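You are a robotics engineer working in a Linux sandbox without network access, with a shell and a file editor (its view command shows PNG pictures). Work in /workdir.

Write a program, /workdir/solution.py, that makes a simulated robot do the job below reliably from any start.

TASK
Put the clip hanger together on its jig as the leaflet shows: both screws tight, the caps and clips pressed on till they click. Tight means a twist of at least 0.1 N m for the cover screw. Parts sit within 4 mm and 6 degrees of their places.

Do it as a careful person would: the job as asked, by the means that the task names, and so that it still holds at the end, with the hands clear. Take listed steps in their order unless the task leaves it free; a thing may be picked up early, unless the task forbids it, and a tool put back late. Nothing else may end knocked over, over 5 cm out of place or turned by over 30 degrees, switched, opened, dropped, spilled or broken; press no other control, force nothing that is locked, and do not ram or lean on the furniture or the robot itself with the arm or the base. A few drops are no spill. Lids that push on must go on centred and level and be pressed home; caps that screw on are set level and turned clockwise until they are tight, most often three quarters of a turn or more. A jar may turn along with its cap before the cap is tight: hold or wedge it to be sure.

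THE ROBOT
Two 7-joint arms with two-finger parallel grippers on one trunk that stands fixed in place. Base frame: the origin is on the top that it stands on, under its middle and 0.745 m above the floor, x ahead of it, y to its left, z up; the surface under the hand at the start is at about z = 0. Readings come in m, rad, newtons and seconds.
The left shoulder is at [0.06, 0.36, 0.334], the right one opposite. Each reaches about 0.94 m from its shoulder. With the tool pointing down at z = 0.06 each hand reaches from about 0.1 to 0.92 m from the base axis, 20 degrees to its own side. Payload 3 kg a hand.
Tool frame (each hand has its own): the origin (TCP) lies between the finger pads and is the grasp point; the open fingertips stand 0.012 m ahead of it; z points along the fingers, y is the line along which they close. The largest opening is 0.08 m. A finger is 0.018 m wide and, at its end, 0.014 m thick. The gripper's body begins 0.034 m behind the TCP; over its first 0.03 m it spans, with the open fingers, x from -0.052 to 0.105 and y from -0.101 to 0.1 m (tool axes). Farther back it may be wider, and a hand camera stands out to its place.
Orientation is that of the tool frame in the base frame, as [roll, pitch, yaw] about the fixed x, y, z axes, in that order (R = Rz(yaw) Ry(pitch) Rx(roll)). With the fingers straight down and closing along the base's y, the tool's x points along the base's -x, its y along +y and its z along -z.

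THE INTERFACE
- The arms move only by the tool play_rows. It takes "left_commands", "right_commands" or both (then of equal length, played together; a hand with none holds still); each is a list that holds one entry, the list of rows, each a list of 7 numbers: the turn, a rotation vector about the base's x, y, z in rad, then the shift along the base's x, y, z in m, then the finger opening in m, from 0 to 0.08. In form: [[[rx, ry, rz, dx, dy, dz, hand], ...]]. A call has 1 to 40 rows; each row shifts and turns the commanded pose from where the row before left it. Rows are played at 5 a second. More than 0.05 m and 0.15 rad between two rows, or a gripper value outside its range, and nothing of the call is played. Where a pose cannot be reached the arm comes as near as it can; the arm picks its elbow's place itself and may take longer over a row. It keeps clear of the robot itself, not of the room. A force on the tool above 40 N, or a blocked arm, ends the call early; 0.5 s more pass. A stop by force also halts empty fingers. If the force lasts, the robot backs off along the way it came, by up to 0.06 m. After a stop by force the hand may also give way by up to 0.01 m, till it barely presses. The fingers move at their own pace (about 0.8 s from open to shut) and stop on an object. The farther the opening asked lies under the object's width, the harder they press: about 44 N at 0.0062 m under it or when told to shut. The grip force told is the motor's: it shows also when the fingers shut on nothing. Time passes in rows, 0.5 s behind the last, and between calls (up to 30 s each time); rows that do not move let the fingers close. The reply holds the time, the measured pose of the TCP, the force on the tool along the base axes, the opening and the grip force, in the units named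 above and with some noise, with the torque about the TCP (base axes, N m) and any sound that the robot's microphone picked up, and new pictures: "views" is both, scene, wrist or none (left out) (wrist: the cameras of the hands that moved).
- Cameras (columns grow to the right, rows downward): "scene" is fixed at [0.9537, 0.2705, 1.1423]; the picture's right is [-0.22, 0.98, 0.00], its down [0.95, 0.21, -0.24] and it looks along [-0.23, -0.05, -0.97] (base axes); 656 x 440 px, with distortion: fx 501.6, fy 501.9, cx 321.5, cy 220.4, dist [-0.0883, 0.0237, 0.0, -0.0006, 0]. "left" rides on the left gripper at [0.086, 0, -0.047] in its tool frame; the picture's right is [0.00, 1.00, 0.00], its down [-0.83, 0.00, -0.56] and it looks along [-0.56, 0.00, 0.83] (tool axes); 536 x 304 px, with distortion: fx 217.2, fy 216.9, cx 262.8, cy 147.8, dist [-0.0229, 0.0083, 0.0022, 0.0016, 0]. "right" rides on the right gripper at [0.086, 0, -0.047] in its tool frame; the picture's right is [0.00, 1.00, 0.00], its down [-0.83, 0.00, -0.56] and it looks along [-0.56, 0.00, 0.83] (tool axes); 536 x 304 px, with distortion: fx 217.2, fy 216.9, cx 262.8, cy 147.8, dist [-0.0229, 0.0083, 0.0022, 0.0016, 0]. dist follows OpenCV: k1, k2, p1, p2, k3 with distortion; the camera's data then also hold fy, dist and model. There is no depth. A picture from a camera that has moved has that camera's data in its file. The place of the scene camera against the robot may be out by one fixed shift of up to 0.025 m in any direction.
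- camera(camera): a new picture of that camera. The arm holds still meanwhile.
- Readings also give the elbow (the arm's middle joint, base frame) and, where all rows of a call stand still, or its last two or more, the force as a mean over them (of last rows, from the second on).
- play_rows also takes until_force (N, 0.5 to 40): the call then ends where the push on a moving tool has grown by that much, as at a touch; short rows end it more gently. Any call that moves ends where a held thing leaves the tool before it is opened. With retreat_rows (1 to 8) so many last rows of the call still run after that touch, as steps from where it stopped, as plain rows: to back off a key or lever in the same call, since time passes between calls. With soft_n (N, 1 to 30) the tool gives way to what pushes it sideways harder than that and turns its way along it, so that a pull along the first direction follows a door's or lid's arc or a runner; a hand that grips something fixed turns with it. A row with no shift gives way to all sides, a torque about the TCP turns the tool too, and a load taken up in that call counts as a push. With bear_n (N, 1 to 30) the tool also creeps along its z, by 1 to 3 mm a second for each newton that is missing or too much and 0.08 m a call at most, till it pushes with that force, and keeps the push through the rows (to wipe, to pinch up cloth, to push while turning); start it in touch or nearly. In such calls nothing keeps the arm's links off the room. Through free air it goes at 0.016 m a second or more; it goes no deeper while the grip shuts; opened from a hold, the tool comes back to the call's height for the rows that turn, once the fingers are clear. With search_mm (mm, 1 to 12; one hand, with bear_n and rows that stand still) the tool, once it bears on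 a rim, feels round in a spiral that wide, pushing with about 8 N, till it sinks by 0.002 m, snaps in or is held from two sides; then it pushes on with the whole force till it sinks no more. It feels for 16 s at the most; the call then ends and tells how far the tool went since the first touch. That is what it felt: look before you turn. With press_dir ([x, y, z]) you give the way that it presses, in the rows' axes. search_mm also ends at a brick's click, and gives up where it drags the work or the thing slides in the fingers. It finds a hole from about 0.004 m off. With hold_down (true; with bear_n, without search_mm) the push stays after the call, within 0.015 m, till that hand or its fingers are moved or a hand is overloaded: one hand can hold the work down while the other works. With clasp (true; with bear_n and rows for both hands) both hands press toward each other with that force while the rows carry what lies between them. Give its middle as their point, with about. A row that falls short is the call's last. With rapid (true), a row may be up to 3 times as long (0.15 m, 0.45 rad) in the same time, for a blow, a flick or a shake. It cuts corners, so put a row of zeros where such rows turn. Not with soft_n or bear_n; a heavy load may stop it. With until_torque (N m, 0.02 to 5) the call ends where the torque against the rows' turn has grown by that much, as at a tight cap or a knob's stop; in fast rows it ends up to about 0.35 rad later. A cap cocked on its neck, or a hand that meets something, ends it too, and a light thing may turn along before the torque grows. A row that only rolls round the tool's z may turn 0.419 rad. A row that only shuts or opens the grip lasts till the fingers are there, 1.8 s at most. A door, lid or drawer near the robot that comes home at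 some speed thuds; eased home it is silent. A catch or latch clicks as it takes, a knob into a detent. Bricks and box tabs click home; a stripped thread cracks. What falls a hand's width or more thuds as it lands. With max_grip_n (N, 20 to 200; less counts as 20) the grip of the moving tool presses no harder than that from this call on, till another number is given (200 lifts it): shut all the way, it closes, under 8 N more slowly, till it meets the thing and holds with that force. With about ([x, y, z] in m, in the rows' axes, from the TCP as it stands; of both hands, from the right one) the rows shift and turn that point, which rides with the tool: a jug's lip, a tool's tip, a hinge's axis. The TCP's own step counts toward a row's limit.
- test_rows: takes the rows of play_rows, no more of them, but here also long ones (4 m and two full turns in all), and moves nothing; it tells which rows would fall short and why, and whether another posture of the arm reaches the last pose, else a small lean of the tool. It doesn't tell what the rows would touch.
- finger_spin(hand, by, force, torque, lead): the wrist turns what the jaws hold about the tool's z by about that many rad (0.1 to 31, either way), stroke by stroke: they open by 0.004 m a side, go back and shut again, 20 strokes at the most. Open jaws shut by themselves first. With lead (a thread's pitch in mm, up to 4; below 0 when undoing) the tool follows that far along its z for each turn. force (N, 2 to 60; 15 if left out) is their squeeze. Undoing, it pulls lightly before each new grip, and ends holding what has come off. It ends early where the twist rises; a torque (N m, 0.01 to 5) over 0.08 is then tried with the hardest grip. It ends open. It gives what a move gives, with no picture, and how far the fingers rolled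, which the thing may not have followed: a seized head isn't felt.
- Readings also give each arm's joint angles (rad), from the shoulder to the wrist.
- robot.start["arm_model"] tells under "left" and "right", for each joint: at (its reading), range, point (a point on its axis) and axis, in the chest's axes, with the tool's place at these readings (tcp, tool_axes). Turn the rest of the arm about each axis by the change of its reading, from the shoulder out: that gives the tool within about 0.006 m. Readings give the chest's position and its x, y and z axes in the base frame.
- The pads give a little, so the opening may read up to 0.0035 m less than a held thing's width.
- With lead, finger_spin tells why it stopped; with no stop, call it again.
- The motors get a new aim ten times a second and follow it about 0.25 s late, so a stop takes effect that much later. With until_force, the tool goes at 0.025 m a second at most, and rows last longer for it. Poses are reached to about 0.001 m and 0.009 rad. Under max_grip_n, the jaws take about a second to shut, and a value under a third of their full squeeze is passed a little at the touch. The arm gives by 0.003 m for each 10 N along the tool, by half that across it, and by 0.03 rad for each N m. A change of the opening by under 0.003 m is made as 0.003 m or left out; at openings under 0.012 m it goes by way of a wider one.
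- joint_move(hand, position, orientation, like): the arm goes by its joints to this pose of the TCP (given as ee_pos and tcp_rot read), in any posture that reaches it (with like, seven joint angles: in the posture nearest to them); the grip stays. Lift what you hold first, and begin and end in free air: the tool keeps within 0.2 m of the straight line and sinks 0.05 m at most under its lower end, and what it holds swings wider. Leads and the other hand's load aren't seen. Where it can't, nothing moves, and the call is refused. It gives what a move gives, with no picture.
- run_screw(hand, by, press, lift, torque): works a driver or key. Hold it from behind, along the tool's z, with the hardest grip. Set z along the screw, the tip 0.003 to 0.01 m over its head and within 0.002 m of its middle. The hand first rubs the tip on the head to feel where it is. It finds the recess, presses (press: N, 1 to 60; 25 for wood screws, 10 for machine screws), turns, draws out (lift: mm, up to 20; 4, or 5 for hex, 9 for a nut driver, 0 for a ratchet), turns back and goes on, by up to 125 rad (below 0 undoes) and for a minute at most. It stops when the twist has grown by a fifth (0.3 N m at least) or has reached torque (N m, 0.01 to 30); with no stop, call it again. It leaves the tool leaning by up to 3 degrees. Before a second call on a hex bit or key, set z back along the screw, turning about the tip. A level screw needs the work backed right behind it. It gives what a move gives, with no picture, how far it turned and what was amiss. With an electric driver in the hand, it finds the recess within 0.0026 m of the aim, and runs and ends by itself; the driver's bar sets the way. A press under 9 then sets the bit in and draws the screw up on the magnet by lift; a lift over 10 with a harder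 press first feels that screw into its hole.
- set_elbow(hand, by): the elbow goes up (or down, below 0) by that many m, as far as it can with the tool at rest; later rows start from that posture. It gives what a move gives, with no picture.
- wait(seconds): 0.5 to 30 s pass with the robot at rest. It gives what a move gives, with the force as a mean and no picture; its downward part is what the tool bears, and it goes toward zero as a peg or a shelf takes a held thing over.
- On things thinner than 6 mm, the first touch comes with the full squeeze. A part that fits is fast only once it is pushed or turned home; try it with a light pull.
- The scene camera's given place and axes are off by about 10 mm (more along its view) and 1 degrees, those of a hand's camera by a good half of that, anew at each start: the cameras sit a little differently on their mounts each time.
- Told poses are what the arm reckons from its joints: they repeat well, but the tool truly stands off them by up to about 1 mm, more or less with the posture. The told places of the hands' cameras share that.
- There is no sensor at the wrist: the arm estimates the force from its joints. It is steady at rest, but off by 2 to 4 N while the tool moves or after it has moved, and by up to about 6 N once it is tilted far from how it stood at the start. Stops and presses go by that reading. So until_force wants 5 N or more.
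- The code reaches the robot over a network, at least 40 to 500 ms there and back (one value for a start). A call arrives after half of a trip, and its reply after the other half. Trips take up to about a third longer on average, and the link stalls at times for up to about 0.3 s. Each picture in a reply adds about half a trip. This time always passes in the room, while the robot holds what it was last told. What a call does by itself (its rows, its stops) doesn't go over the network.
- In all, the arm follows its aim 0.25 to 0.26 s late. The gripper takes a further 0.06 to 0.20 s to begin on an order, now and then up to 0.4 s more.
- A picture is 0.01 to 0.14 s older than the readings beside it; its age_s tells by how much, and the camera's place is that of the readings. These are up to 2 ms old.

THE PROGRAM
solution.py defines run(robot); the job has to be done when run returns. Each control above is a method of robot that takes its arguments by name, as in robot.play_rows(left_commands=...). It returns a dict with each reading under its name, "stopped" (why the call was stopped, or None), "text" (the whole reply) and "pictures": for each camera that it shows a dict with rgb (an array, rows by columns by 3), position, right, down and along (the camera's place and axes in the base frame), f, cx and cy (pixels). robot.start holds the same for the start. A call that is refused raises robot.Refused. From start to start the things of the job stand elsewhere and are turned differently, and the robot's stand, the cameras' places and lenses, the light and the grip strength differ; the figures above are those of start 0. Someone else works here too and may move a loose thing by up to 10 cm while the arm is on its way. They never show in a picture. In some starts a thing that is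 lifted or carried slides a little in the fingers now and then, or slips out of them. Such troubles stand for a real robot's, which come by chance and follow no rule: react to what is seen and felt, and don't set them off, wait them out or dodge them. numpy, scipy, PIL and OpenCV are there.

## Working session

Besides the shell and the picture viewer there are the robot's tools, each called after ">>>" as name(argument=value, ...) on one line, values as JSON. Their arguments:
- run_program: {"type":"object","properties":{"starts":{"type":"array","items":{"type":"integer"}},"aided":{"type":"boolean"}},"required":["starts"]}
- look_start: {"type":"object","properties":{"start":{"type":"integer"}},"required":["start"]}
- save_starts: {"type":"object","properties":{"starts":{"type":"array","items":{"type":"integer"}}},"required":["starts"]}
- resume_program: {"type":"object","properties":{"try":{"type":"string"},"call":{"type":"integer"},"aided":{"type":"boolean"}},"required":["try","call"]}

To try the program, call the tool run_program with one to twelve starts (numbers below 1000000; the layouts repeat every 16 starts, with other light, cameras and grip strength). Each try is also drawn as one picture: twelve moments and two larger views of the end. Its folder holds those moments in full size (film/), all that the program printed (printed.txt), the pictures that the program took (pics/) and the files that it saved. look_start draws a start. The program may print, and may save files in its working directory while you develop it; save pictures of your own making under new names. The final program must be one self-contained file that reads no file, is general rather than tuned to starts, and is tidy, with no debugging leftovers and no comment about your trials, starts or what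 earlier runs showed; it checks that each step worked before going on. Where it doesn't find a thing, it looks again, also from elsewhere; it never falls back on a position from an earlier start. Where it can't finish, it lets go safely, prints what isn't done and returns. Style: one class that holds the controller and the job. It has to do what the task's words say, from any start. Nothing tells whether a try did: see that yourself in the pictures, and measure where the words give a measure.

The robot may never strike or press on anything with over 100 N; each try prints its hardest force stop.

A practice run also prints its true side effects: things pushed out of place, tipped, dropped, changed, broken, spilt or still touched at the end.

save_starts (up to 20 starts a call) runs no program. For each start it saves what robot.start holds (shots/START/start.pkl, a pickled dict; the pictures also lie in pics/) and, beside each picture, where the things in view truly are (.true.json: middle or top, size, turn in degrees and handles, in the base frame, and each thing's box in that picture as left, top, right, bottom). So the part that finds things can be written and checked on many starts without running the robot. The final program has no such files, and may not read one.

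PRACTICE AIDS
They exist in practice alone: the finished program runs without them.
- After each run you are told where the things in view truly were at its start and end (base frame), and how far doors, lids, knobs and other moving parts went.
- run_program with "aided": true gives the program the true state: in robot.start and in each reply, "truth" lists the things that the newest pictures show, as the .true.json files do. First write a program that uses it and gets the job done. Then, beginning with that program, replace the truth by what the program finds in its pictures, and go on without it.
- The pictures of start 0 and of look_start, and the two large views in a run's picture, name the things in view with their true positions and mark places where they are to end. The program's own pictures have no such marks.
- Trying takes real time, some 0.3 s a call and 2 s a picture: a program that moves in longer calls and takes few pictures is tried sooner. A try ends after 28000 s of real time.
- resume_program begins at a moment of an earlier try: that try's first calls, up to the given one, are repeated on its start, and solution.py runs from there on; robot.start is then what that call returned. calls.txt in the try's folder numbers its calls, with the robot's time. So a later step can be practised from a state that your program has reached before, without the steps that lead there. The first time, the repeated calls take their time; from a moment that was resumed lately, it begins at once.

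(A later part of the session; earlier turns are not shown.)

>>> run_program(starts=[304,305,307,308,310,311], aided=true)

```text
start 304: the program ran to its end; ended at 1022 s after 518 calls; force stops 1, the hardest at 44 N; side effects: none; picture: runs/076_start304/film.png
truly, at the start (base frame, m): pinned yoke middle [0.85, -0.16, 0.012], turned 89.0 degrees; brass hook middle [0.473, -0.292, 0.005], turned 87.0 degrees; left hanger arm middle [0.822, 0.209, 0.017], turned 59.0 degrees; right hanger arm middle [0.734, 0.422, 0.017], turned 21.0 degrees; yoke cover middle [0.585, -0.165, 0.021], turned 180.0 degrees; cranked trouser bar middle [0.671, 0.536, 0.008], turned 180.0 degrees; cover screw middle [0.725, -0.074, 0.004], turned -48.0 degrees; cover screw middle [0.707, -0.266, 0.012], turned 18.0 degrees; domed cap middle [0.462, -0.112, 0.008], turned -164.0 degrees; trouser clip middle [0.631, 0.637, 0.007], turned 163.0 degrees; domed cap middle [0.505, 0.187, 0.008], turned -133.0 degrees; trouser clip middle [0.475, 0.336, 0.007], turned -39.0 degrees; leaflet middle [0.307, 0.21, 0.133], turned 95.0 degrees; fittings board middle [0.667, -0.205, 0.009], turned 90.0 degrees; stubby screwdriver middle [0.501, 0.636, 0.052], turned -77.0 degrees; screwdriver stand middle [0.5, 0.638, 0.019], turned 106.0 degrees
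truly, at the end (base frame, m): pinned yoke middle [0.85, -0.16, 0.012], turned 89.0 degrees; brass hook middle [0.473, -0.292, 0.005], turned 87.0 degrees; left hanger arm middle [0.822, 0.209, 0.017], turned 59.0 degrees; right hanger arm middle [0.734, 0.422, 0.017], turned 21.0 degrees; yoke cover middle [0.588, -0.165, 0.021], turned 180.0 degrees; cranked trouser bar middle [0.671, 0.536, 0.008], turned 180.0 degrees; cover screw middle [0.725, -0.074, 0.004], turned -48.0 degrees; cover screw middle [0.709, -0.267, 0.012], turned 18.0 degrees; domed cap middle [0.494, -0.15, 0.008], turned -143.0 degrees; trouser clip middle [0.594, 0.468, 0.007], turned 180.0 degrees; domed cap middle [0.616, 0.23, 0.02], turned -172.0 degrees; trouser clip middle [0.497, 0.369, 0.007], turned 60.0 degrees; stubby screwdriver middle [0.501, 0.636, 0.052], turned -77.0 degrees; screwdriver stand middle [0.5, 0.638, 0.019], turned 106.0 degrees
cap 0 taken, tilt 0 calls 73
cap 1 taken, tilt 0 calls 89
clip 0 taken, tilt 0 calls 39
clip 1 taken, tilt 1 calls 45

start 305: the program ran to its end; ended at 910 s after 486 calls; force stops 0; side effects: none; picture: runs/076_start305/film.png
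truly, at the start (base frame, m): pinned yoke middle [0.848, -0.22, 0.012], turned 90.0 degrees; brass hook middle [0.602, -0.273, 0.011], turned -152.0 degrees; left hanger arm middle [0.672, -0.077, 0.017], turned 157.0 degrees; right hanger arm middle [0.71, 0.419, 0.017], turned 24.0 degrees; yoke cover middle [0.576, -0.158, 0.021], turned -177.0 degrees; cranked trouser bar middle [0.655, 0.533, 0.008], turned 179.0 degrees; cover screw middle [0.803, -0.189, 0.012], turned -21.0 degrees; cover screw middle [0.774, -0.292, 0.004], turned -16.0 degrees; domed cap middle [0.493, 0.114, 0.008], turned -21.0 degrees; trouser clip middle [0.783, 0.666, 0.007], turned -168.0 degrees; domed cap middle [0.707, 0.608, 0.008], turned -143.0 degrees; trouser clip middle [0.484, 0.391, 0.007], turned -167.0 degrees; stubby screwdriver middle [0.549, 0.625, 0.052], turned -105.0 degrees; screwdriver stand middle [0.549, 0.627, 0.019], turned 78.0 degrees; fittings board middle [0.661, -0.194, 0.009], turned 93.0 degrees; leaflet middle [0.291, 0.108, 0.133], turned 89.0 degrees
truly, at the end (base frame, m): pinned yoke middle [0.848, -0.22, 0.012], turned 90.0 degrees; brass hook middle [0.602, -0.273, 0.011], turned -152.0 degrees; left hanger arm middle [0.672, -0.077, 0.017], turned 157.0 degrees; right hanger arm middle [0.71, 0.419, 0.017], turned 24.0 degrees; yoke cover middle [0.576, -0.158, 0.021], turned -177.0 degrees; cranked trouser bar middle [0.655, 0.533, 0.008], turned 179.0 degrees; cover screw middle [0.803, -0.189, 0.012], turned -21.0 degrees; cover screw middle [0.774, -0.292, 0.004], turned -16.0 degrees; domed cap middle [0.595, 0.091, 0.02], turned 11.0 degrees; trouser clip middle [0.594, 0.49, 0.007], turned -90.0 degrees; domed cap middle [0.671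, 0.252, 0.02], turned -163.0 degrees; trouser clip middle [0.516, 0.33, 0.007], turned -120.0 degrees; stubby screwdriver middle [0.549, 0.625, 0.052], turned -105.0 degrees; screwdriver stand middle [0.549, 0.627, 0.019], turned 78.0 degrees
cap 0 taken, tilt 0 calls 48
cap 1 taken, tilt 0 calls 91
clip 0 taken, tilt 0 calls 37
clip 1 taken, tilt 0 calls 42

start 307: the program ran to its end; ended at 852 s after 458 calls; force stops 0; side effects: none; picture: runs/076_start307/film.png
truly, at the start (base frame, m): pinned yoke middle [0.712, -0.198, 0.02], turned 167.0 degrees; brass hook middle [0.576, -0.331, 0.009], turned 143.0 degrees; left hanger arm middle [0.676, -0.074, 0.017], turned 157.0 degrees; right hanger arm middle [0.83, 0.252, 0.017], turned -73.0 degrees; yoke cover middle [0.561, -0.164, 0.021], turned 167.0 degrees; cranked trouser bar middle [0.8, 0.561, 0.008], turned 95.0 degrees; cover screw middle [0.827, -0.008, 0.004], turned -30.0 degrees; cover screw middle [0.771, -0.353, 0.004], turned 156.0 degrees; domed cap middle [0.828, -0.087, 0.008], turned -28.0 degrees; trouser clip middle [0.565, 0.453, 0.007], turned -178.0 degrees; domed cap middle [0.524, 0.508, 0.008], turned -52.0 degrees; trouser clip middle [0.59, 0.6, 0.007], turned 4.0 degrees; fittings board middle [0.633, -0.221, 0.009], turned 77.0 degrees; stubby screwdriver middle [0.417, 0.589, 0.052], turned -104.0 degrees; screwdriver stand middle [0.418, 0.591, 0.019], turned 79.0 degrees; leaflet middle [0.368, 0.149, 0.133], turned 106.0 degrees
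truly, at the end (base frame, m): pinned yoke middle [0.712, -0.198, 0.02], turned 167.0 degrees; brass hook middle [0.576, -0.331, 0.009], turned 143.0 degrees; left hanger arm middle [0.676, -0.074, 0.017], turned 157.0 degrees; right hanger arm middle [0.83, 0.252, 0.017], turned -73.0 degrees; yoke cover middle [0.561, -0.164, 0.021], turned 167.0 degrees; cranked trouser bar middle [0.8, 0.561, 0.008], turned 95.0 degrees; cover screw middle [0.827, -0.008, 0.004], turned -30.0 degrees; cover screw middle [0.771, -0.353, 0.004], turned 156.0 degrees; domed cap middle [0.594, 0.071, 0.02], turned -17.0 degrees; trouser clip middle [0.574, 0.47, 0.007], turned -90.0 degrees; domed cap middle [0.535, 0.509, 0.008], turned 22.0 degrees; trouser clip middle [0.575, 0.55, 0.007], turned 90.0 degrees; stubby screwdriver middle [0.417, 0.589, 0.052], turned -104.0 degrees; screwdriver stand middle [0.418, 0.591, 0.019], turned 79.0 degrees
cap 0 taken, tilt 0 calls 49
cap 1 taken, tilt 0 calls 54
clip 0 taken, tilt 0 calls 47
clip 1 taken, tilt 0 calls 51

start 308: the program ran to its end; ended at 913 s after 442 calls; force stops 0; side effects: none; picture: runs/076_start308/film.png
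truly, at the start (base frame, m): pinned yoke middle [0.788, -0.081, 0.012], turned 18.0 degrees; brass hook middle [0.603, -0.342, 0.005], turned -151.0 degrees; left hanger arm middle [0.824, 0.09, 0.017], turned -94.0 degrees; right hanger arm middle [0.723, 0.435, 0.017], turned 14.0 degrees; yoke cover middle [0.585, -0.165, 0.021], turned 180.0 degrees; cranked trouser bar middle [0.65, 0.519, 0.008], turned 180.0 degrees; cover screw middle [0.582, -0.06, 0.004], turned -54.0 degrees; cover screw middle [0.684, -0.16, 0.012], turned -58.0 degrees; domed cap middle [0.687, -0.065, 0.008], turned -89.0 degrees; trouser clip middle [0.359, 0.377, 0.007], turned -28.0 degrees; domed cap middle [0.596, 0.418, 0.008], turned 148.0 degrees; trouser clip middle [0.719, 0.703, 0.007], turned 59.0 degrees; leaflet middle [0.308, 0.056, 0.133], turned 88.0 degrees; fittings board middle [0.667, -0.205, 0.009], turned 90.0 degrees; stubby screwdriver middle [0.667, 0.6, 0.052], turned -65.0 degrees; screwdriver stand middle [0.667, 0.603, 0.019], turned 119.0 degrees
truly, at the end (base frame, m): pinned yoke middle [0.788, -0.081, 0.012], turned 18.0 degrees; brass hook middle [0.603, -0.342, 0.005], turned -151.0 degrees; left hanger arm middle [0.824, 0.09, 0.017], turned -94.0 degrees; right hanger arm middle [0.723, 0.435, 0.017], turned 14.0 degrees; yoke cover middle [0.585, -0.165, 0.021], turned 180.0 degrees; cranked trouser bar middle [0.65, 0.519, 0.008], turned 180.0 degrees; cover screw middle [0.582, -0.06, 0.004], turned -54.0 degrees; cover screw middle [0.684, -0.16, 0.012], turned -58.0 degrees; domed cap middle [0.595, 0.051, 0.02], turned -123.0 degrees; trouser clip middle [0.476, 0.43, 0.007], turned -30.0 degrees; domed cap middle [0.615, 0.331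, 0.02], turned -140.0 degrees; trouser clip middle [0.575, 0.469, 0.007], turned 60.0 degrees; stubby screwdriver middle [0.667, 0.6, 0.052], turned -65.0 degrees; screwdriver stand middle [0.667, 0.603, 0.019], turned 119.0 degrees
cap 0 taken, tilt 0 calls 48
cap 1 taken, tilt 0 calls 114
clip 0 taken, tilt 0 calls 29
clip 1 taken, tilt 0 calls 20

start 310: the program ran to its end; ended at 1021 s after 505 calls; force stops 0; side effects: none; picture: runs/076_start310/film.png
truly, at the start (base frame, m): pinned yoke middle [0.67, -0.174, 0.02], turned 177.0 degrees; brass hook middle [0.415, -0.261, 0.01], turned 121.0 degrees; left hanger arm middle [0.73, -0.077, 0.017], turned 177.0 degrees; right hanger arm middle [0.697, 0.425, 0.017], turned 18.0 degrees; yoke cover middle [0.516, -0.165, 0.021], turned 177.0 degrees; cranked trouser bar middle [0.559, 0.531, 0.008], turned -179.0 degrees; cover screw middle [0.672, -0.365, 0.004], turned -49.0 degrees; cover screw middle [0.747, -0.219, 0.008], turned 15.0 degrees; domed cap middle [0.519, 0.094, 0.008], turned -150.0 degrees; trouser clip middle [0.698, 0.673, 0.007], turned -139.0 degrees; domed cap middle [0.555, 0.403, 0.008], turned 79.0 degrees; trouser clip middle [0.706, 0.592, 0.007], turned 80.0 degrees; leaflet middle [0.389, 0.185, 0.133], turned 90.0 degrees; fittings board middle [0.596, -0.21, 0.009], turned 87.0 degrees; stubby screwdriver middle [0.498, 0.632, 0.052], turned -96.0 degrees
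truly, at the end (base frame, m): pinned yoke middle [0.67, -0.174, 0.02], turned 177.0 degrees; brass hook middle [0.415, -0.261, 0.01], turned 121.0 degrees; left hanger arm middle [0.73, -0.077, 0.017], turned 177.0 degrees; right hanger arm middle [0.697, 0.425, 0.017], turned 18.0 degrees; yoke cover middle [0.516, -0.165, 0.021], turned 177.0 degrees; cranked trouser bar middle [0.559, 0.531, 0.008], turned -179.0 degrees; cover screw middle [0.672, -0.365, 0.004], turned -49.0 degrees; cover screw middle [0.747, -0.219, 0.008], turned 15.0 degrees; domed cap middle [0.676, 0.013, 0.02], turned -146.0 degrees; trouser clip middle [0.656, 0.27, 0.019], turned -90.0 degrees; domed cap middle [0.655, 0.309, 0.02], turned 117.0 degrees; trouser clip middle [0.735, 0.57, 0.007], turned 60.0 degrees; stubby screwdriver middle [0.498, 0.632, 0.052], turned -96.0 degrees; screwdriver stand middle [0.498, 0.634, 0.019], turned 88.0 degrees; fittings board middle [0.596, -0.21, 0.009], turned 87.0 degrees
cap 0 taken, tilt 3 calls 26
cap 1 taken, tilt 0 calls 80
clip 0 taken, tilt 0 calls 96
clip 1 taken, tilt 0 calls 39

start 311: the program ran to its end; ended at 913 s after 456 calls; force stops 2, the hardest at 40 N; side effects: none; picture: runs/076_start311/film.png
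truly, at the start (base frame, m): pinned yoke middle [0.707, -0.36, 0.012], turned -149.0 degrees; brass hook middle [0.438, -0.097, 0.005], turned -159.0 degrees; left hanger arm middle [0.676, -0.073, 0.017], turned 158.0 degrees; right hanger arm middle [0.72, 0.417, 0.017], turned 27.0 degrees; yoke cover middle [0.574, -0.145, 0.021], turned 177.0 degrees; cranked trouser bar middle [0.655, 0.53, 0.008], turned -179.0 degrees; cover screw middle [0.839, -0.152, 0.004], turned 103.0 degrees; cover screw middle [0.843, 0.003, 0.004], turned -34.0 degrees; domed cap middle [0.526, 0.014, 0.008], turned 72.0 degrees; trouser clip middle [0.731, 0.627, 0.007], turned 31.0 degrees; domed cap middle [0.826, 0.202, 0.008], turned -17.0 degrees; trouser clip middle [0.567, 0.423, 0.007], turned -46.0 degrees; leaflet middle [0.307, 0.201, 0.133], turned 92.0 degrees; fittings board middle [0.654, -0.19, 0.009], turned 87.0 degrees; stubby screwdriver middle [0.618, 0.616, 0.052], turned -129.0 degrees; screwdriver stand middle [0.62, 0.618, 0.019], turned 54.0 degrees
truly, at the end (base frame, m): pinned yoke middle [0.707, -0.36, 0.012], turned -149.0 degrees; brass hook middle [0.438, -0.097, 0.005], turned -159.0 degrees; left hanger arm middle [0.676, -0.073, 0.017], turned 158.0 degrees; right hanger arm middle [0.72, 0.417, 0.017], turned 27.0 degrees; yoke cover middle [0.574, -0.145, 0.021], turned 177.0 degrees; cranked trouser bar middle [0.655, 0.53, 0.008], turned -179.0 degrees; cover screw middle [0.839, -0.152, 0.004], turned 103.0 degrees; cover screw middle [0.843, 0.003, 0.004], turned -34.0 degrees; domed cap middle [0.576, 0.11, 0.02], turned 69.0 degrees; trouser clip middle [0.735, 0.491, 0.007], turned 60.0 degrees; domed cap middle [0.754, 0.19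, 0.02], turned 37.0 degrees; trouser clip middle [0.574, 0.469, 0.007], turned -60.0 degrees; stubby screwdriver middle [0.618, 0.616, 0.052], turned -129.0 degrees; screwdriver stand middle [0.62, 0.618, 0.019], turned 54.0 degrees
cap 0 taken, tilt 0 calls 45
cap 1 taken, tilt 0 calls 120
clip 0 taken, tilt 0 calls 30
clip 1 taken, tilt 1 calls 19
```

```bash
cd /workdir; for s in 304 311; do echo == $s; grep -n -B3 -A2 "stopped=.*40\|over 40\|above 40\|force limit" runs/076_start$s/log.txt | cut -c1-230 | head -24; done; grep -ho "stopped.\{0,50\}" runs/076_start304/log.txt | sed 's/[0-9]//g' | sort | uniq -c
```

```text
== 304
== 311
      3 stopped (left hand)': 'the arm was blocked; the commanded
      1 stopped (left hand)': 'the force on the tool passed its l
      3 stopped (left hand): the arm was blocked {'the left forea
      1 stopped (left hand): the force on the tool passed its lim
```

```bash
cd /workdir && for s in 304 310 311 308; do echo == $s; grep -E "^(TEST|TOPPLE|walk_round|pick|find_again|survey|take|put_down)" runs/076_start$s/log.txt | sed -E 's/\{.*\} \[[^]]*\]//; s/ v[0-9]+//' | cut -c1-125 | awk '/^TEST/{p=1} p{print} /^take/{p=0}' ; done | head -130
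```

```text
== 304
TEST cap 0
walk_round left cap(498.0 -142.9 8.0 y80.0 t90.0) (500.5 -137.3 0.0 y0.0 t0.0) -> True 
walk_round right cap(498.5 -143.4 8.0 y90.0 t90.0) (498.1 -134.5 0.0 y0.0 t0.0) -> True 
pick right cap(498.5 -143.4 8.0 y90.0 t90.0)  -> True 
put_down right (496.0 -150.1 0.0 y90.0 t0.0) -> None 
pick left cap(496.6 -147.2 0.0 y0.0 t0.0)  -> True 
take cap [(726.0 170.0 30.0 y90.0 t0.0) (726.0 170.0 30.0 y-180.0 t0.0) (726.0 170.0 30.0 y-90.0 t0.0) (726.0 170.0 30.0 y0.0
TEST cap 1
walk_round left cap(624.8 215.0 27.5 y0.0 t180.0) (625.7 214.2 12.0 y0.0 t0.0) -> True 
pick left cap(624.8 215.0 27.5 y0.0 t180.0)  -> True 
put_down left (615.9 210.0 12.0 y-60.0 t0.0) -> None 
walk_round left cap(620.5 207.6 20.0 y140.0 t90.0) (616.2 212.8 12.0 y0.0 t0.0) -> True 
pick left cap(620.5 207.6 20.0 y140.0 t90.0)  -> True 
put_down left (615.9 230.0 12.0 y-60.0 t0.0) -> None 
pick left cap(618.6 225.7 12.0 y0.0 t0.0)  -> True 
take cap [(726.0 170.0 30.0 y90.0 t0.0) (726.0 170.0 30.0 y-180.0 t0.0) (726.0 170.0 30.0 y-90.0 t0.0) (726.0 170.0 30.0 y0.0
TEST clip 0
pick left clip(512.2 363.6 12.0 y60.0 t90.0)  -> True 
put_down left (504.6 364.9 0.0 y-120.0 t0.0) -> None 
pick left clip(482.1 367.0 0.0 y61.8 t0.0)  -> True 
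take clip [(726.0 170.0 30.0 y90.0 t0.0) (726.0 170.0 30.0 y-180.0 t0.0) (726.0 170.0 30.0 y-90.0 t0.0) (726.0 170.0 30.0 y0.
TEST clip 1
find_again left clip(604.9 477.5 12.0 y180.0 t90.0) -> True 
pick left clip(604.2 477.5 12.0 y180.0 t90.0)  -> True 
put_down left (595.9 479.9 0.0 y0.0 t0.0) -> None 
pick left clip(589.7 457.9 0.0 y179.1 t0.0)  -> True 
take clip [(726.0 170.0 30.0 y90.0 t0.0) (726.0 170.0 30.0 y-180.0 t0.0) (726.0 170.0 30.0 y-90.0 t0.0) (726.0 170.0 30.0 y0.
== 310
TEST cap 0
walk_round left cap(675.1 11.2 12.0 y179.9 t0.0) (692.8 8.9 12.0 y0.0 t0.0) -> False 
pick left cap(690.1 9.7 12.0 y0.0 t0.0)  -> True 
take cap [(725.0 170.6 30.0 y90.1 t0.0) (725.0 170.6 30.0 y-179.9 t0.0) (725.0 170.6 30.0 y-89.9 t0.0) (725.0 170.6 30.0 y0.1
TEST cap 1
walk_round left cap(610.5 356.8 27.5 y0.0 t180.0) (612.6 356.7 12.0 y0.0 t0.0) -> True 
pick left cap(610.5 356.8 27.5 y0.0 t180.0)  -> True 
put_down left (614.8 350.5 12.0 y-59.9 t0.0) -> None 
walk_round left cap(620.5 341.5 20.0 y120.0 t90.0) (618.1 347.7 12.0 y0.0 t0.0) -> True 
pick left cap(620.5 341.5 20.0 y120.0 t90.0)  -> True 
put_down left (654.8 310.6 12.0 y60.1 t0.0) -> None 
pick left cap(657.0 312.3 12.0 y0.0 t0.0)  -> True 
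take cap [(725.0 170.6 30.0 y90.1 t0.0) (725.0 170.6 30.0 y-179.9 t0.0) (725.0 170.6 30.0 y-89.9 t0.0) (725.0 170.6 30.0 y0.1
TEST clip 0
find_again left clip(744.4 562.0 12.0 y92.0 t90.0) -> True 
find_again left clip(744.4 561.0 12.0 y92.0 t90.0) -> True 
survey [clip(744.4 561.0 12.0 y92.0 t90.0)] -> None 
pick left clip(744.4 561.7 12.0 y92.0 t90.0)  -> True 
put_down left (743.2 565.7 0.0 y-119.9 t0.0) -> None 
pick left clip(728.4 583.6 0.0 y58.8 t0.0)  -> True 
take clip [(725.0 170.6 30.0 y90.1 t0.0) (725.0 170.6 30.0 y-179.9 t0.0) (725.0 170.6 30.0 y-89.9 t0.0) (725.0 170.6 30.0 y0.
TEST clip 1
find_again left clip(645.5 497.1 12.0 y-92.0 t90.0) -> True 
pick left clip(646.0 498.8 12.0 y-88.0 t90.0)  -> True 
put_down left (644.9 270.6 12.0 y-89.9 t0.0) -> None 
pick left clip(646.2 276.6 12.6 y-84.0 t1.1)  -> True 
take clip [(725.0 170.6 30.0 y90.1 t0.0) (725.0 170.6 30.0 y-179.9 t0.0) (725.0 170.6 30.0 y-89.9 t0.0) (725.0 170.6 30.0 y0.
== 311
TEST cap 0
walk_round left cap(747.2 197.7 20.0 y60.0 t90.0) (751.6 204.1 12.0 y0.0 t0.0) -> True 
pick left cap(747.2 197.7 20.0 y60.0 t90.0)  -> True 
put_down left (754.7 189.6 12.0 y-120.0 t0.0) -> None 
pick left cap(756.8 189.7 10.2 y0.0 t0.0)  -> True 
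take cap [(724.7 169.6 30.0 y90.0 t0.0) (724.7 169.6 30.0 y-180.0 t0.0) (724.7 169.6 30.0 y-90.0 t0.0) (724.7 169.6 30.0 y0.0
TEST cap 1
walk_round left cap(581.2 55.5 27.5 y0.0 t180.0) (582.9 54.4 12.0 y0.0 t0.0) -> True 
pick left cap(581.2 55.5 27.5 y0.0 t180.0)  -> True 
put_down left (574.8 49.6 12.0 y-30.0 t0.0) -> None 
walk_round left cap(576.0 50.8 20.0 y170.0 t90.0) (569.3 50.8 0.0 y0.0 t0.0) -> True 
pick left cap(576.0 50.8 20.0 y170.0 t90.0)  -> True 
walk_round left cap(440.2 143.4 8.0 y30.0 t90.0) (447.0 146.8 0.0 y0.0 t0.0) -> True 
pick left cap(440.2 143.4 8.0 y30.0 t90.0)  -> True 
put_down left (574.8 109.6 12.0 y30.0 t0.0) -> None 
pick left cap(576.9 109.2 13.3 y0.0 t0.0)  -> True 
take cap [(724.7 169.6 30.0 y90.0 t0.0) (724.7 169.6 30.0 y-180.0 t0.0) (724.7 169.6 30.0 y-90.0 t0.0) (724.7 169.6 30.0 y0.0
TEST clip 0
pick left clip(560.8 460.4 12.0 y-60.0 t90.0)  -> True 
put_down left (563.4 474.6 0.0 y-60.0 t0.0) -> None 
pick left clip(564.0 473.0 0.0 y-57.3 t0.0)  -> True 
take clip [(724.7 169.6 30.0 y90.0 t0.0) (724.7 169.6 30.0 y-180.0 t0.0) (724.7 169.6 30.0 y-90.0 t0.0) (724.7 169.6 30.0 y0.
TEST clip 1
find_again left clip(724.8 636.3 0.0 y30.0 t0.0) -> True 
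pick left clip(724.7 636.1 -0.0 y31.2 t0.0)  -> True 
take clip [(724.7 169.6 30.0 y90.0 t0.0) (724.7 169.6 30.0 y-180.0 t0.0) (724.7 169.6 30.0 y-90.0 t0.0) (724.7 169.6 30.0 y0.
== 308
TEST cap 0
walk_round left cap(599.3 349.6 20.0 y0.0 t90.0) (607.2 350.0 12.0 y0.0 t0.0) -> True 
pick left cap(599.3 349.6 20.0 y0.0 t90.0)  -> True 
put_down left (614.5 350.3 12.0 y-120.1 t0.0) -> None 
pick left cap(615.0 352.8 11.1 y0.0 t0.0)  -> True 
take cap [(724.3 170.2 30.0 y89.9 t0.0) (724.3 170.2 30.0 y179.9 t0.0) (724.3 170.2 30.0 y-90.1 t0.0) (724.3 170.2 30.0 y-0.1
TEST cap 1
walk_round left cap(669.9 -7.5 27.5 y0.0 t180.0) (672.0 -9.6 12.0 y0.0 t0.0) -> True 
pick left cap(669.9 -7.5 27.5 y0.0 t180.0)  -> True 
put_down left (614.2 30.3 12.0 y-60.1 t0.0) -> None 
walk_round left cap(613.7 29.5 20.0 y120.0 t90.0) (609.9 36.4 12.0 y0.0 t0.0) -> True 
pick left cap(613.7 29.5 20.0 y120.0 t90.0)  -> True 
put_down left (594.2 30.3 12.0 y-60.1 t0.0) -> None 
walk_round left cap(598.8 43.9 20.0 y150.0 t90.0) (593.2 47.3 12.0 y0.0 t0.0) -> True 
pick left cap(598.8 43.9 20.0 y150.0 t90.0)  -> True 
put_down left (594.2 50.3 12.0 y-30.1 t0.0) -> None 
pick left cap(596.8 52.9 12.0 y0.0 t0.0)  -> True 
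take cap [(724.3 170.2 30.0 y89.9 t0.0) (724.3 170.2 30.0 y179.9 t0.0) (724.3 170.2 30.0 y-90.1 t0.0) (724.3 170.2 30.0 y-0.1
TEST clip 0
find_again left clip(265.6 402.2 0.0 y145.0 t0.0) -> True 
pick left clip(276.1 418.6 0.0 y-32.9 t0.0)  -> True 
put_down left (479.6 419.1 0.0 y-30.1 t0.0) -> None 
pick left clip(477.8 419.2 0.0 y-29.4 t0.0)  -> True 
take clip [(724.3 170.2 30.0 y89.9 t0.0) (724.3 170.2 30.0 y179.9 t0.0) (724.3 170.2 30.0 y-90.1 t0.0) (724.3 170.2 30.0 y-0.
TEST clip 1
find_again left clip(709.0 708.4 0.0 y60.0 t0.0) -> True 
pick left clip(709.0 708.6 0.0 y58.8 t0.0)  -> True 
take clip [(724.3 170.2 30.0 y89.9 t0.0) (724.3 170.2 30.0 y179.9 t0.0) (724.3 170.2 30.0 y-90.1 t0.0) (724.3 170.2 30.0 y-0.
```

```bash
cd /workdir && grep -n -B4 -A3 "passed its lim" runs/076_start304/log.txt | cut -c1-330; echo; grep -n "was blocked" runs/076_start304/log.txt | cut -c1-330;  echo; grep -n -B3 -A2 "passed its lim" runs/076_start311/log.txt | cut -c1-300; echo; awk '/^TEST clip 0/{p=1} p' runs/076_start310/log.txt | grep -E "measure|seek|inspect" | head -12 | cut -c1-200; awk '/^TEST cap 0/{p=1} p' runs/076_start310/log.txt | grep -E "measure|walk|inspect" | head -5 | cut -c1-200
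```

```text
503-inspect left cap(620.5 207.6 20.0 y140.0 t90.0) -> [v54] 
504-   #333 695s raiseelbow l set_elbow by=0.30 (614.7 229.8 64.4 y95.1 t0.2) w80.1 F [-2. -0.  0.] q-0.1/568  
505-   #334 698s travel l   (534.6 326.5 103.5 y34.0 t2.0) w80.1 F [-1. -1.  1.] q0.1/625  
506-   #335 700s travel l   (444.7 437.1 139.1 y-34.2 t4.1) w80.1 F [1. 0. 1.] q0.0/656  
507:   #336 704s movejoints l joint_move like=[-0.20 0.27 0.10 2.63 -2.70 -0.22] (369.8 310.7 67.4 y-56.9 t9.9) w80.1 F [-1. -0. -0.] [-0.01  0.26 -0.13  2.63 -2.29 -0.22  1.19] stopped (left hand): the force on the tool passed its limit at 44 N (the readings are from after the stop) {'stopped (left hand)': 'the force on the too
508-   #337 710s travel l   (613.8 214.7 79.6 y138.7 t39.3) w22.4 F [-2. -0. -0.] [-0.66  0.82  0.74  1.99 -2.55 -0.05 -1.53]  
509-   #338 711s pick l   (612.0 214.7 47.4 y140.2 t40.1) w22.4 F [-2.  1.  1.] [-0.74  0.96  0.79  2.   -2.53  0.05 -1.66]  
510-   #339 713s pick l  until_f=8 (612.4 215.1 32.0 y140.2 t40.1) w22.4 F [-1.  0. -1.] [-0.76  1.01  0.8   1.99 -2.52  0.08 -1.71]  

516:   #344 723s movejoints l joint_move like=[-0.20 0.23 0.09 2.65 -2.36 -0.15] (369.5 306.6 62.3 y-56.3 t9.4) w14.7 F [-2. -1. -1.] [-1.23  0.36  0.97  2.84 -1.56  0.15  0.27] stopped (left hand): the arm was blocked {'the left forearm leant on something, up to 23 N': '', 'stopped (left hand)': 'the arm was blocked; the comman
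517:   #345 724s movejoints l joint_move like=[-0.20 0.18 0.08 2.67 -2.03 -0.08] (369.7 306.6 61.8 y-56.2 t9.4) w14.7 F [-2. -0.  0.] [-1.22  0.36  0.96  2.84 -1.56  0.15  0.27] stopped (left hand): the arm was blocked {'the left forearm leant on something, up to 18 N': '', 'stopped (left hand)': 'the arm was blocked; the comman
518:   #346 726s movejoints l joint_move like=[-0.20 0.14 0.06 2.69 -1.69 -0.01] (372.6 309.6 57.5 y-55.5 t9.4) w14.7 F [-2. -2. -0.] [-1.13  0.35  0.87  2.82 -1.63  0.13  0.36] stopped (left hand): the arm was blocked {'the left forearm leant on something, up to 23 N': '', 'stopped (left hand)': 'the arm was blocked; the comman

460-   #299 637s raiseelbow l set_elbow by=0.30 (511.5 243.6 98.1 y25.4 t1.8) w79.9 F [ 0. -2. -1.] q-0.2/624  
461-   #300 640s travel l   (443.2 438.8 139.0 y-34.4 t4.1) w79.9 F [-1. -2. -1.] q-0.4/655  
462-   #301 641s raiseelbow l set_elbow by=0.30 (443.3 438.7 139.0 y-34.3 t4.0) w79.9 F [-1. -1. -1.] q-0.4/655  
463:   #302 645s movejoints l joint_move like=[-0.20 0.27 0.10 2.63 -2.70 -0.22] (379.9 314.5 70.1 y-58.5 t11.4) w79.9 F [ 2. -0.  0.] [-0.08  0.22 -0.08  2.67 -2.16 -0.15  1.  ] stopped (left hand): the force on the tool passed its limit at 40 N (the readings are from after the stop) {'stopped (lef
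464-   #303 650s travel l   (565.9 51.5 77.0 y169.7 t40.0) w30.3 F [ 1. -1. -2.] [ 0.7   0.54 -0.21  2.05 -2.22  0.16 -0.58]  
465-   #304 651s pick l   (566.5 51.7 47.6 y169.9 t40.1) w30.3 F [ 0. -1. -1.] [ 0.66  0.61 -0.15  2.02 -2.3   0.21 -0.49]  
--
471-   #309 659s setfingers l   (455.3 207.0 60.5 y-112.6 t23.2) w23.1 F [ 0. -1. -1.] [ 0.02  0.35  0.2   2.44 -2.39  0.06  0.61]  
472-   #310 660s letgo l   (455.6 207.1 90.5 y-112.6 t23.2) w23.1 F [ 1. -0. -2.] [ 0.11  0.25  0.08  2.48 -2.24 -0.01  0.46]  
473-   #311 663s pickflipped l   (379.6 314.7 69.9 y-58.6 t11.4) w23.1 F [ 2. -1.  0.] [-0.11  0.21 -0.07  2.71 -2.   -0.14  0.81]  
474:   #312 664s movejoints l joint_move like=[-0.20 0.23 0.09 2.65 -2.36 -0.15] (366.2 309.7 51.3 y-54.7 t9.5) w23.1 F [ 16. -10.  22.] [ 0.09  0.34 -0.28  2.64 -2.07 -0.29  0.97] stopped (left hand): the force on the tool passed its limit at 40 N (the readings are from after the stop) {'stopped (l
475-   #313 666s movejoints l joint_move like=[-0.20 0.18 0.08 2.67 -2.03 -0.08] (408.0 307.2 81.3 y-56.2 t15.2) w23.1 F [-1. -1. -2.] [-0.14  0.19  0.03  2.66 -2.08 -0.09  0.99]  
476-   #314 667s movejoints l joint_move like=[-0.20 0.14 0.06 2.69 -1.69 -0.01] (442.5 321.8 95.8 y-52.3 t17.6) w23.1 F [ 1. -1. -0.] [-0.18  0.14  0.04  2.7  -1.67 -0.01  0.62]  

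   #341 690s inspect l  views=wrist (754.9 589.9 61.3 y90.4 t0.2) w80.0 F [ 1. -1.  0.] q0.0/459  
seek [v58] clip [755.3 571.6   9.3] 60 clip(745.3 571.6 2.3 y90.2 t0.2) True -> None 
measure clip(745.3 571.6 2.3 y90.2 t0.2) (745.3 571.6 2.3 y90.2 t0.2) [v58] -> [0.47 (747.2 569.8 0.0 y91.6 t0.0)] err [ 1.2  1.1 -5. ] yaw -143.4 tilt 90
seek [v58] clip [755.3 571.6   9.3] 60 clip(745.3 571.6 2.3 y90.2 t0.2) False -> None 
measure clip(745.3 571.6 2.3 y90.2 t0.2) (745.3 571.6 2.3 y90.2 t0.2) [v58] -> [0.47 (747.2 569.8 0.0 y91.6 t0.0)] err [ 1.2  1.1 -5. ] yaw -143.4 tilt 90
inspect left clip(745.3 571.6 2.3 y90.2 t0.2) -> [] 
seek [v59] clip [755.3 571.6   9.3] 200 clip(745.3 571.6 2.3 y90.2 t0.2) -> (744.4 562.0 12.0 y92.0 t90.0) 
   #349 710s inspect l  views=wrist (753.5 588.0 64.3 y91.7 t0.3) w80.0 F [ 0. -1.  3.] q0.0/462  
seek [v60] clip [754.1 569.4  12. ] 60 clip(744.4 562.0 12.0 y92.0 t90.0) True -> None 
measure clip(744.4 562.0 12.0 y92.0 t90.0) (744.4 562.0 12.0 y92.0 t90.0) [v60] -> [0.60 (744.4 561.5 12.0 y92.0 t90.0)] err [-1.9 -0.1  0. ] yaw -143.0 tilt 90
seek [v60] clip [754.1 569.4  12. ] 60 clip(744.4 562.0 12.0 y92.0 t90.0) False -> None 
measure clip(744.4 562.0 12.0 y92.0 t90.0) (744.4 562.0 12.0 y92.0 t90.0) [v60] -> [0.60 (744.4 561.5 12.0 y92.0 t90.0)] err [-1.9 -0.1  0. ] yaw -143.0 tilt 90
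   #151 364s inspect l  views=wrist (702.2 -4.3 59.1 y-29.6 t10.2) w80.0 F [-1. -1.  1.] q0.0/409  
measure cap(675.1 11.2 12.0 y179.9 t0.0) (692.8 8.9 12.0 y0.0 t0.0) [v37] -> [0.70 (690.1 9.7 12.0 y0.0 t0.0)] err [-0.9  0.7 -2. ] yaw 0.0 tilt 16
measure cap(675.1 11.2 12.0 y179.9 t0.0) (675.1 11.2 12.0 y179.9 t0.0) [v37] -> [0.17 (674.0 12.8 12.0 y0.0 t0.0)] err [-17.    3.8  -2. ] yaw 0.0 tilt 16
   #156 373s walkround l  views=wrist (678.5 -2.6 64.1 y-139.7 t0.1) w80.0 F [ 1. -2.  1.] q0.2/474  
   #164 386s walkround l  views=wrist (695.1 28.2 63.9 y80.4 t0.0) w80.0 F [ 1. -1.  0.] q-0.2/473  
```

```bash
cd /workdir && cat src/e_robot.py src/f_plan.py
```

```text
class Assembler:
    """The controller and the job.

    A hand's pose is that of its upright frame: the origin is the grasp point, z points back along the fingers,
    y is the closing line and the camera is on the side of -x.
    """

    def __init__(self, robot):
        self.robot = robot
        self.reply = robot.start
        self.arms = robot.start["arm_model"]
        self.chest = 1000 * np.array(robot.start["chest position"])
        self.aim = {hand: self.hand(hand) for hand in HANDS}
        self.opening = dict.fromkeys(HANDS, WIDE)
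        self.mount = {camera: np.eye(4) for camera in HANDS + ("scene",)}
        self.cast = {camera: cast_of(picture["rgb"].astype(np.float32))
                     for camera, picture in robot.start["pictures"].items()}
        self.held = dict.fromkeys(HANDS)
        self.things = [self.thing("base", shift(*self.shoulder(hand)[:2])) for hand in HANDS]
        self.ceiling = 275.0
        self.jig = None
        self.flipped = False
        self.heard = ""
        self.misses = []

    # ------------------------------------------------------------ readings

    def call(self, control, **arguments):
        self.reply = getattr(self.robot, control)(**arguments)
        self.heard += str(self.reply.get("heard") or "")
        return self.reply

    @property
    def clicked(self):
        return "snap" in self.heard or "click" in self.heard

    def hand(self, hand):
        pose = shift(*1000 * np.array(self.reply[hand + "_ee_pos"]))
        pose[:3, :3] = Rotation.from_euler("xyz", self.reply[hand + "_tcp_rot"]).as_matrix()
        return pose @ DOWN

    def width(self, hand):
        return 1000 * self.reply[hand + "_gripper_width"]

    def force(self, hand):
        return np.array(self.reply[hand + "_contact_force"])

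    def view(self, camera, picture):
        told = shift(*1000 * np.array(picture["position"]))
        told[:3, :3] = Rotation.from_matrix(np.c_[picture["right"], picture["down"], picture["along"]]).as_matrix()
        view = SimpleNamespace(
            camera=camera, rgb=picture["rgb"].astype(np.float32), told=told, pose=told @ self.mount[camera],
            matrix=np.array([[picture["f"], 0, picture["cx"]], [0, picture.get("fy", picture["f"]), picture["cy"]],
                             [0, 0, 1]]),
            lens=np.array(picture.get("dist", np.zeros(5)), float), cast=self.cast[camera],
            clear=np.pad(np.ones(np.array(picture["rgb"].shape[:2]) - 4, np.float32), 2))
        view.maps = colours(view.rgb, view.cast)
        if camera in HANDS:
            view.hand, view.width = self.hand(camera), self.width(camera)
            self.mask_fingers(view, 0.5 if self.mount[camera][:3, 3].any() else 7.0)
        return view

    @staticmethod
    def mask_fingers(view, margin):
        half = view.width / 2
        for side in (-1, 1):
            for levels in (((-TIP, 0, 14.5, 9), (9, 0, 15.5, 9.5)), ((9, 6, 15.5, 9.5), (34, 14, 30, 11))):
                corners = [(sx * (depth + margin), side * (half + y), z - margin)
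                           for z, inner, outer, depth in levels for y in (inner - margin, outer + margin)
                           for sx in (-1, 1)]
                cv2.fillConvexPoly(view.clear, shadow(view, apply(view.hand, corners)), 0)

    def snap(self, hand):
        """A picture from the hand's camera, with the arm at rest."""
        self.play(hand, [self.aim[hand]] * 2, views="wrist")
        return self.view(hand, self.reply["pictures"][hand])

    # ------------------------------------------------------------ the arms

    def shoulder(self, hand):
        return self.chest + 1000 * np.array(self.arms[hand]["point"][0])

    def side(self, hand):
        """The way round that the arm's first joint turns: the arms are mirror images."""
        return self.arms[hand]["axis"][0][2]

    def distance(self, hand, pose):
        return norm(pose[:2, 3] - self.shoulder(hand)[:2])

    def nearest(self, pose):
        return min(HANDS, key=lambda hand: self.distance(hand, pose))

    def bearing(self, hand, pose):
        """The direction from the shoulder to the pose."""
        x, y, _ = pose[:3, 3] - self.shoulder(hand)
        return np.degrees(np.arctan2(y, x))

    def twist(self, hand, pose):
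        """The hand's yaw, counted the way round that its wrist can go."""
        middle = self.bearing(hand, pose) + self.side(hand) * (185 if self.flipped else 45)
        return middle + wrap(yaw_of(pose) - middle)

    def links(self, hand, angles):
        """The hand's pose and the joints' points and axes at these joint angles."""
        arm = self.arms[hand]
        pose, points, axes = shift(*self.chest), [], []
        for point, axis, angle in zip(1000 * np.array(arm["point"]), unit(np.array(arm["axis"])), angles - arm["at"]):
            points.append(apply(pose, point))
            axes.append(pose[:3, :3] @ axis)
            joint = spin(*np.degrees(angle) * axis)
            joint[:3, 3] = point - joint[:3, :3] @ point
            pose = pose @ joint
        tool = shift(*1000 * np.array(arm["tcp"]))
        tool[:3, :3] = np.array(arm["tool_axes"]).T
        return pose @ tool @ DOWN, np.array(points), np.array(axes)

    def posture(self, hand, pose):
        """The joint angles with the elbow up and the hand at the pose, or None if that is hard on the arm."""
        room = norm(apply(pose, BODY)[:, :2] - self.shoulder(hand)[:2], axis=1).min()
        if room < 97 or self.distance(OTHER[hand], pose) < 260:
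            return None
        bearing = self.bearing(hand, pose)
        first, last = np.radians((bearing, bearing - self.twist(hand, pose))) * self.side(hand)
        if self.flipped:
            angles, free = np.array([first, 0.35, 0.1, 2.8, -2.7, 0.1, last + 2.45]), [0, 1, 2, 3, 5, 6]
        else:
            angles, free = np.array([first, 0.7, 0, 1.8, 0, 0.8, last]), [0, 1, 3, 4, 5, 6]
        for _ in range(16):
            now, points, axes = self.links(hand, angles)
            turn = cv2.Rodrigues(pose[:3, :3] @ now[:3, :3].T)[0].ravel()
            error = np.r_[(pose[:3, 3] - now[:3, 3]) / 300, turn]
            if norm(error) < 0.002:
                low, high = np.array(self.arms[hand]["range"]).T
                easy = angles[3] > 0.62 and (self.flipped or abs(angles[4]) < (1.7 if angles[5] > 0.3 else 1.3))
                return angles if easy and np.all(np.minimum(angles - low, high - angles) > JOINT_MARGINS) else None
            jacobian = np.c_[np.cross(axes, now[:3, 3] - points) / 300, axes].T[:, free]
            step = jacobian.T @ np.linalg.solve(jacobian @ jacobian.T + 1e-4 * np.eye(6), error)
            angles[free] += step * min(1, 0.5 / np.abs(step).max())
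        return None

    def line(self, hand, start, end, stride=25.0):
        """Poses from start to end, a row apart, turning the way round that the wrist can go."""
        ends = np.array([np.r_[pose[:3, 3], turn_of(pose @ spin(z=-yaw_of(pose)))[:2], self.twist(hand, pose)]
                         for pose in (start, end)])
        span = ends[1] - ends[0]
        count = int(max(norm(span[:3]) / stride, (norm(span[3:5]) + abs(span[5])) / 8)) + 1
        return [shift(x, y, z) @ spin(a, b) @ spin(z=yaw)
                for x, y, z, a, b, yaw in np.linspace(*ends, count + 1)[1:]]

    def play(self, hand, poses, opening=None, **options):
        """Runs the hand through the poses; returns why it was stopped, or None."""
        if opening is not None:
            self.opening[hand] = float(np.clip(opening, 0, WIDE))
        for first in range(0, len(poses), 40):
            track = [self.aim[hand]] + poses[first:first + 40]
            steps = [gap(a, b) for a, b in zip(track, track[1:])]
            rows = [[*map(float, np.radians(step[3:])), *map(float, step[:3] / 1000), self.opening[hand] / 1000]
                    for step in steps]
            reply = self.call("play_rows", **{hand + "_commands": [rows]}, **options)
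            short = any(key.startswith(hand + " hand out of reach") for key in reply)
            astray = np.abs(gap(track[-1], self.hand(hand))).max() > 1.8
            self.aim[hand] = self.hand(hand) if reply["stopped"] or astray else track[-1]
            self.check_hold(hand)
            if reply["stopped"] or short:
                return reply["stopped"] or "out of reach"
        return None

    def move(self, hand, pose, stride=25.0, **options):
        return self.play(hand, self.line(hand, self.aim[hand], pose, stride), **options)

    def move_joints(self, hand, angles):
        tool = self.links(hand, angles)[0] @ DOWN
        self.call("joint_move", hand=hand, position=(tool[:3, 3] / 1000).tolist(), like=angles.tolist(),
                  orientation=Rotation.from_matrix(tool[:3, :3]).as_euler("xyz").tolist())
        self.aim[hand] = self.hand(hand)

    def raise_elbow(self, hand):
        if abs(self.reply[hand + "_joint angles"][2]) > 0.15:
            self.call("set_elbow", hand=hand, by=0.3)

    def unwind(self, hand):
        """Rolls the hand back from wherever the wrist has spun it."""
        roll = np.degrees(self.reply[hand + "_joint angles"][6]) * self.side(hand)
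        angles = np.linspace(0, roll, int(abs(roll) / 8) + 2)[1:]
        self.play(hand, [self.aim[hand] @ spin(z=angle) for angle in angles])

    # ------------------------------------------------------------ keeping clear

    @staticmethod
    def thing(kind, pose):
        return SimpleNamespace(kind=kind, pose=pose, model=MODELS[kind], fitted=False, failures=0)

    @staticmethod
    def heights(things):
        """A map of how high the things stand, one mm to a cell."""
        prisms = [apply(thing.pose, prism) for thing in things for prism in thing.model.prisms]
        heights = np.zeros((2000, 1400), np.float32)
        for prism in sorted(prisms, key=lambda prism: prism[:, 2].max()):
            hull = cv2.convexHull(np.int32(16 * (prism[:, :2] - CORNER)))
            cv2.fillConvexPoly(heights, hull, prism[:, 2].max(), shift=4)
        return heights

    def lying(self, without=None):
        """The known things that are in no hand."""
        apart = [held.thing for held in self.held.values() if held] + [without]
        return [thing for thing in self.things if not any(thing is other for other in apart)]

    def relief(self, without=None, caution=1):
        """The height of all that lies about, widened by 2, 7 and 12 mm, or not at all if caution is 0."""
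        heights = np.maximum(self.heights(self.lying(without)), self.ceiling)
        return {margin: cv2.dilate(heights, np.ones((2 * margin * caution + 1,) * 2)) for margin in (2, 7, 12)}

    @staticmethod
    def height_at(heights, points):
        column, row = np.clip(np.round(points[..., :2] - CORNER).astype(int), 0, (1399, 1999)).T
        return heights[row, column].T

    def depth(self, heights, points, floor=0.0):
        """How far the deepest of the points lies in the relief; below zero, how far it is above it.

        A flipped hand comes in low, so it may reach under the side of the leaning leaflet.
        """
        for thing in self.things if self.flipped else ():
            if thing.kind == "leaflet":
                x, y, z = apply(inv(thing.pose), points).T
                points = points[(np.abs(np.abs(x) - 210) > 20) | (y > 170) | (z < 20) | (z > 1.73 * y - 50)]
        return (np.maximum(self.height_at(heights, points), floor) - points[:, 2]).max()

    @staticmethod
    def fingers(opening):
        return np.array([(x, side * (opening / 2 + y), z) for side in (-1, 1) for x in np.linspace(-9, 9, 5)
                         for y, z in ((0, -TIP), (5, -TIP), (10, -TIP), (14, -TIP), (16, 9), (22, 17), (28, 25))])

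    def bulk(self, hand, angles):
        """Points on the gripper's body and the arm at these joint angles."""
        pose, joints, axes = self.links(hand, angles)
        back = axes[4] * np.sign(axes[4] @ (joints[3] - joints[4]))
        inward = axes[5] * self.side(hand)
        balls = [(apply(pose, (0, 0, 207)), 55), (joints[4], 75)]
        balls += [(joints[3] + aside * axes[3], 72) for aside in (-70, 0, 70)]
        balls += [(centre, 75) for centre in np.linspace(joints[1], joints[2], 12)]
        balls += [(joints[4] + along * back + aside * inward, radius + along / 15) for along in range(0, 331, 30)
                  for aside, radius in ((0, 62), (np.interp(along, (120, 270), (82, 10)), 54))]
        points = np.vstack([centre + radius * BALL for centre, radius in balls])
        return np.vstack([apply(pose, BODY), points[norm(points[:, :2] - joints[0, :2], axis=1) > 120]])

    def is_clear(self, hand, pose, relief, margin=4.0):
        angles = self.posture(hand, pose)
        return angles is not None and self.depth(relief[7], self.bulk(hand, angles)) < -margin

    def hoist(self, hand, pose, low, floor, relief):
        """The pose, raised till the arm and the low points on the hand are clear, and the cost of its posture."""
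        pose = shift(z=max(self.depth(relief[12], apply(pose, low), floor) + 8, 0)) @ pose
        for _ in range(8):
            angles = self.posture(hand, pose)
            depth = self.depth(relief[12], apply(pose, BODY) if angles is None else self.bulk(hand, angles))
            if depth < -6 or pose[2, 3] > 400:
                break
            pose = shift(z=min(depth + 10, 60)) @ pose
        return pose, 50 * (angles is None) + 200 * (depth > 0)

    def way(self, hand, stops, relief):
        """The poses of the lowest clear way through the stops, and its cost."""
        flat = stops[:1] + [pose for a, b in zip(stops, stops[1:]) for pose in self.line(hand, a, b)]
        held = self.held[hand]
        low = self.fingers(self.opening[hand])
        if held:
            low = np.vstack([low, apply(held.pose, held.thing.model.skin)])
        floor = 0 if len(flat) < 5 else 20 if held else 45
        heights = [self.hoist(hand, pose, low, floor, relief)[0][2, 3] for pose in flat]
        poses, costs = zip(*(self.hoist(hand, shift(z=height - pose[2, 3]) @ pose, low, floor, relief)
                             for pose, height in zip(flat, ndimage.maximum_filter1d(heights, 3))))
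        lift = sum(raised[2, 3] - pose[2, 3] for raised, pose in zip(poses, flat))
        corners = [stops[0], *poses, stops[-1]]
        return (len(flat) + sum(costs) + lift / (20 if held else 100),
                [pose for a, b in zip(corners, corners[1:]) for pose in self.line(hand, a, b, 40)])

    def travel(self, hand, goal, opening=None):
        """Takes the hand to the goal, over or round everything known; returns why it was stopped, or None.

        The elbow sinks as the hand turns, so it is raised again after each part of the turn.
        """
        if opening is not None:
            self.opening[hand] = opening
        if self.flipped:
            return self.move(hand, goal)
        self.raise_elbow(hand)
        start, relief = self.aim[hand], self.relief()
        cost, poses = self.way(hand, [start, goal], relief)
        direct = self.line(hand, start, goal)
        if cost > 2 * len(direct) + 15:
            for radius in (120, 240):
                for x, y in arc(0, 0, radius, range(0, 360, 60)):
                    other = self.way(hand, [start, shift(x, y) @ direct[len(direct) // 2], goal], relief)
                    cost, poses = min((cost, poses), other, key=lambda way: way[0])
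        turned = np.cumsum([norm(gap(a, b)[3:]) for a, b in zip([start] + poses, poses)])
        legs = turned // (turned[-1] / (turned[-1] // 65 + 1) + 0.01)
        for leg in np.unique(legs):
            stopped = self.play(hand, [pose for pose, own in zip(poses, legs) if own == leg])
            if stopped:
                return stopped
            self.raise_elbow(hand)
        return None

    def viewpoint(self, hand, point, distance, yaw, pitch=20.0):
        """A clear pose from which the hand's camera looks at the point, as near to the wish as can be."""
        relief = self.relief()
        changes = sorted((abs(turn) / 45 + abs(tip) / 12 + farther / 30, turn, tip, farther)
                         for turn in range(-180, 180, 30) for tip in range(-50, 21, 10) for farther in range(0, 241, 30))
        for _, turn, tip, farther in changes:
            pose = shift(*point) @ spin(z=yaw + turn) @ spin(y=pitch + tip) @ shift(*-LENS - SIGHT * (distance + farther))
            if self.depth(relief[12], apply(pose, self.fingers(self.opening[hand])), 15) < -8:
                if self.is_clear(hand, pose, relief, 10):
                    return pose
        return None
```

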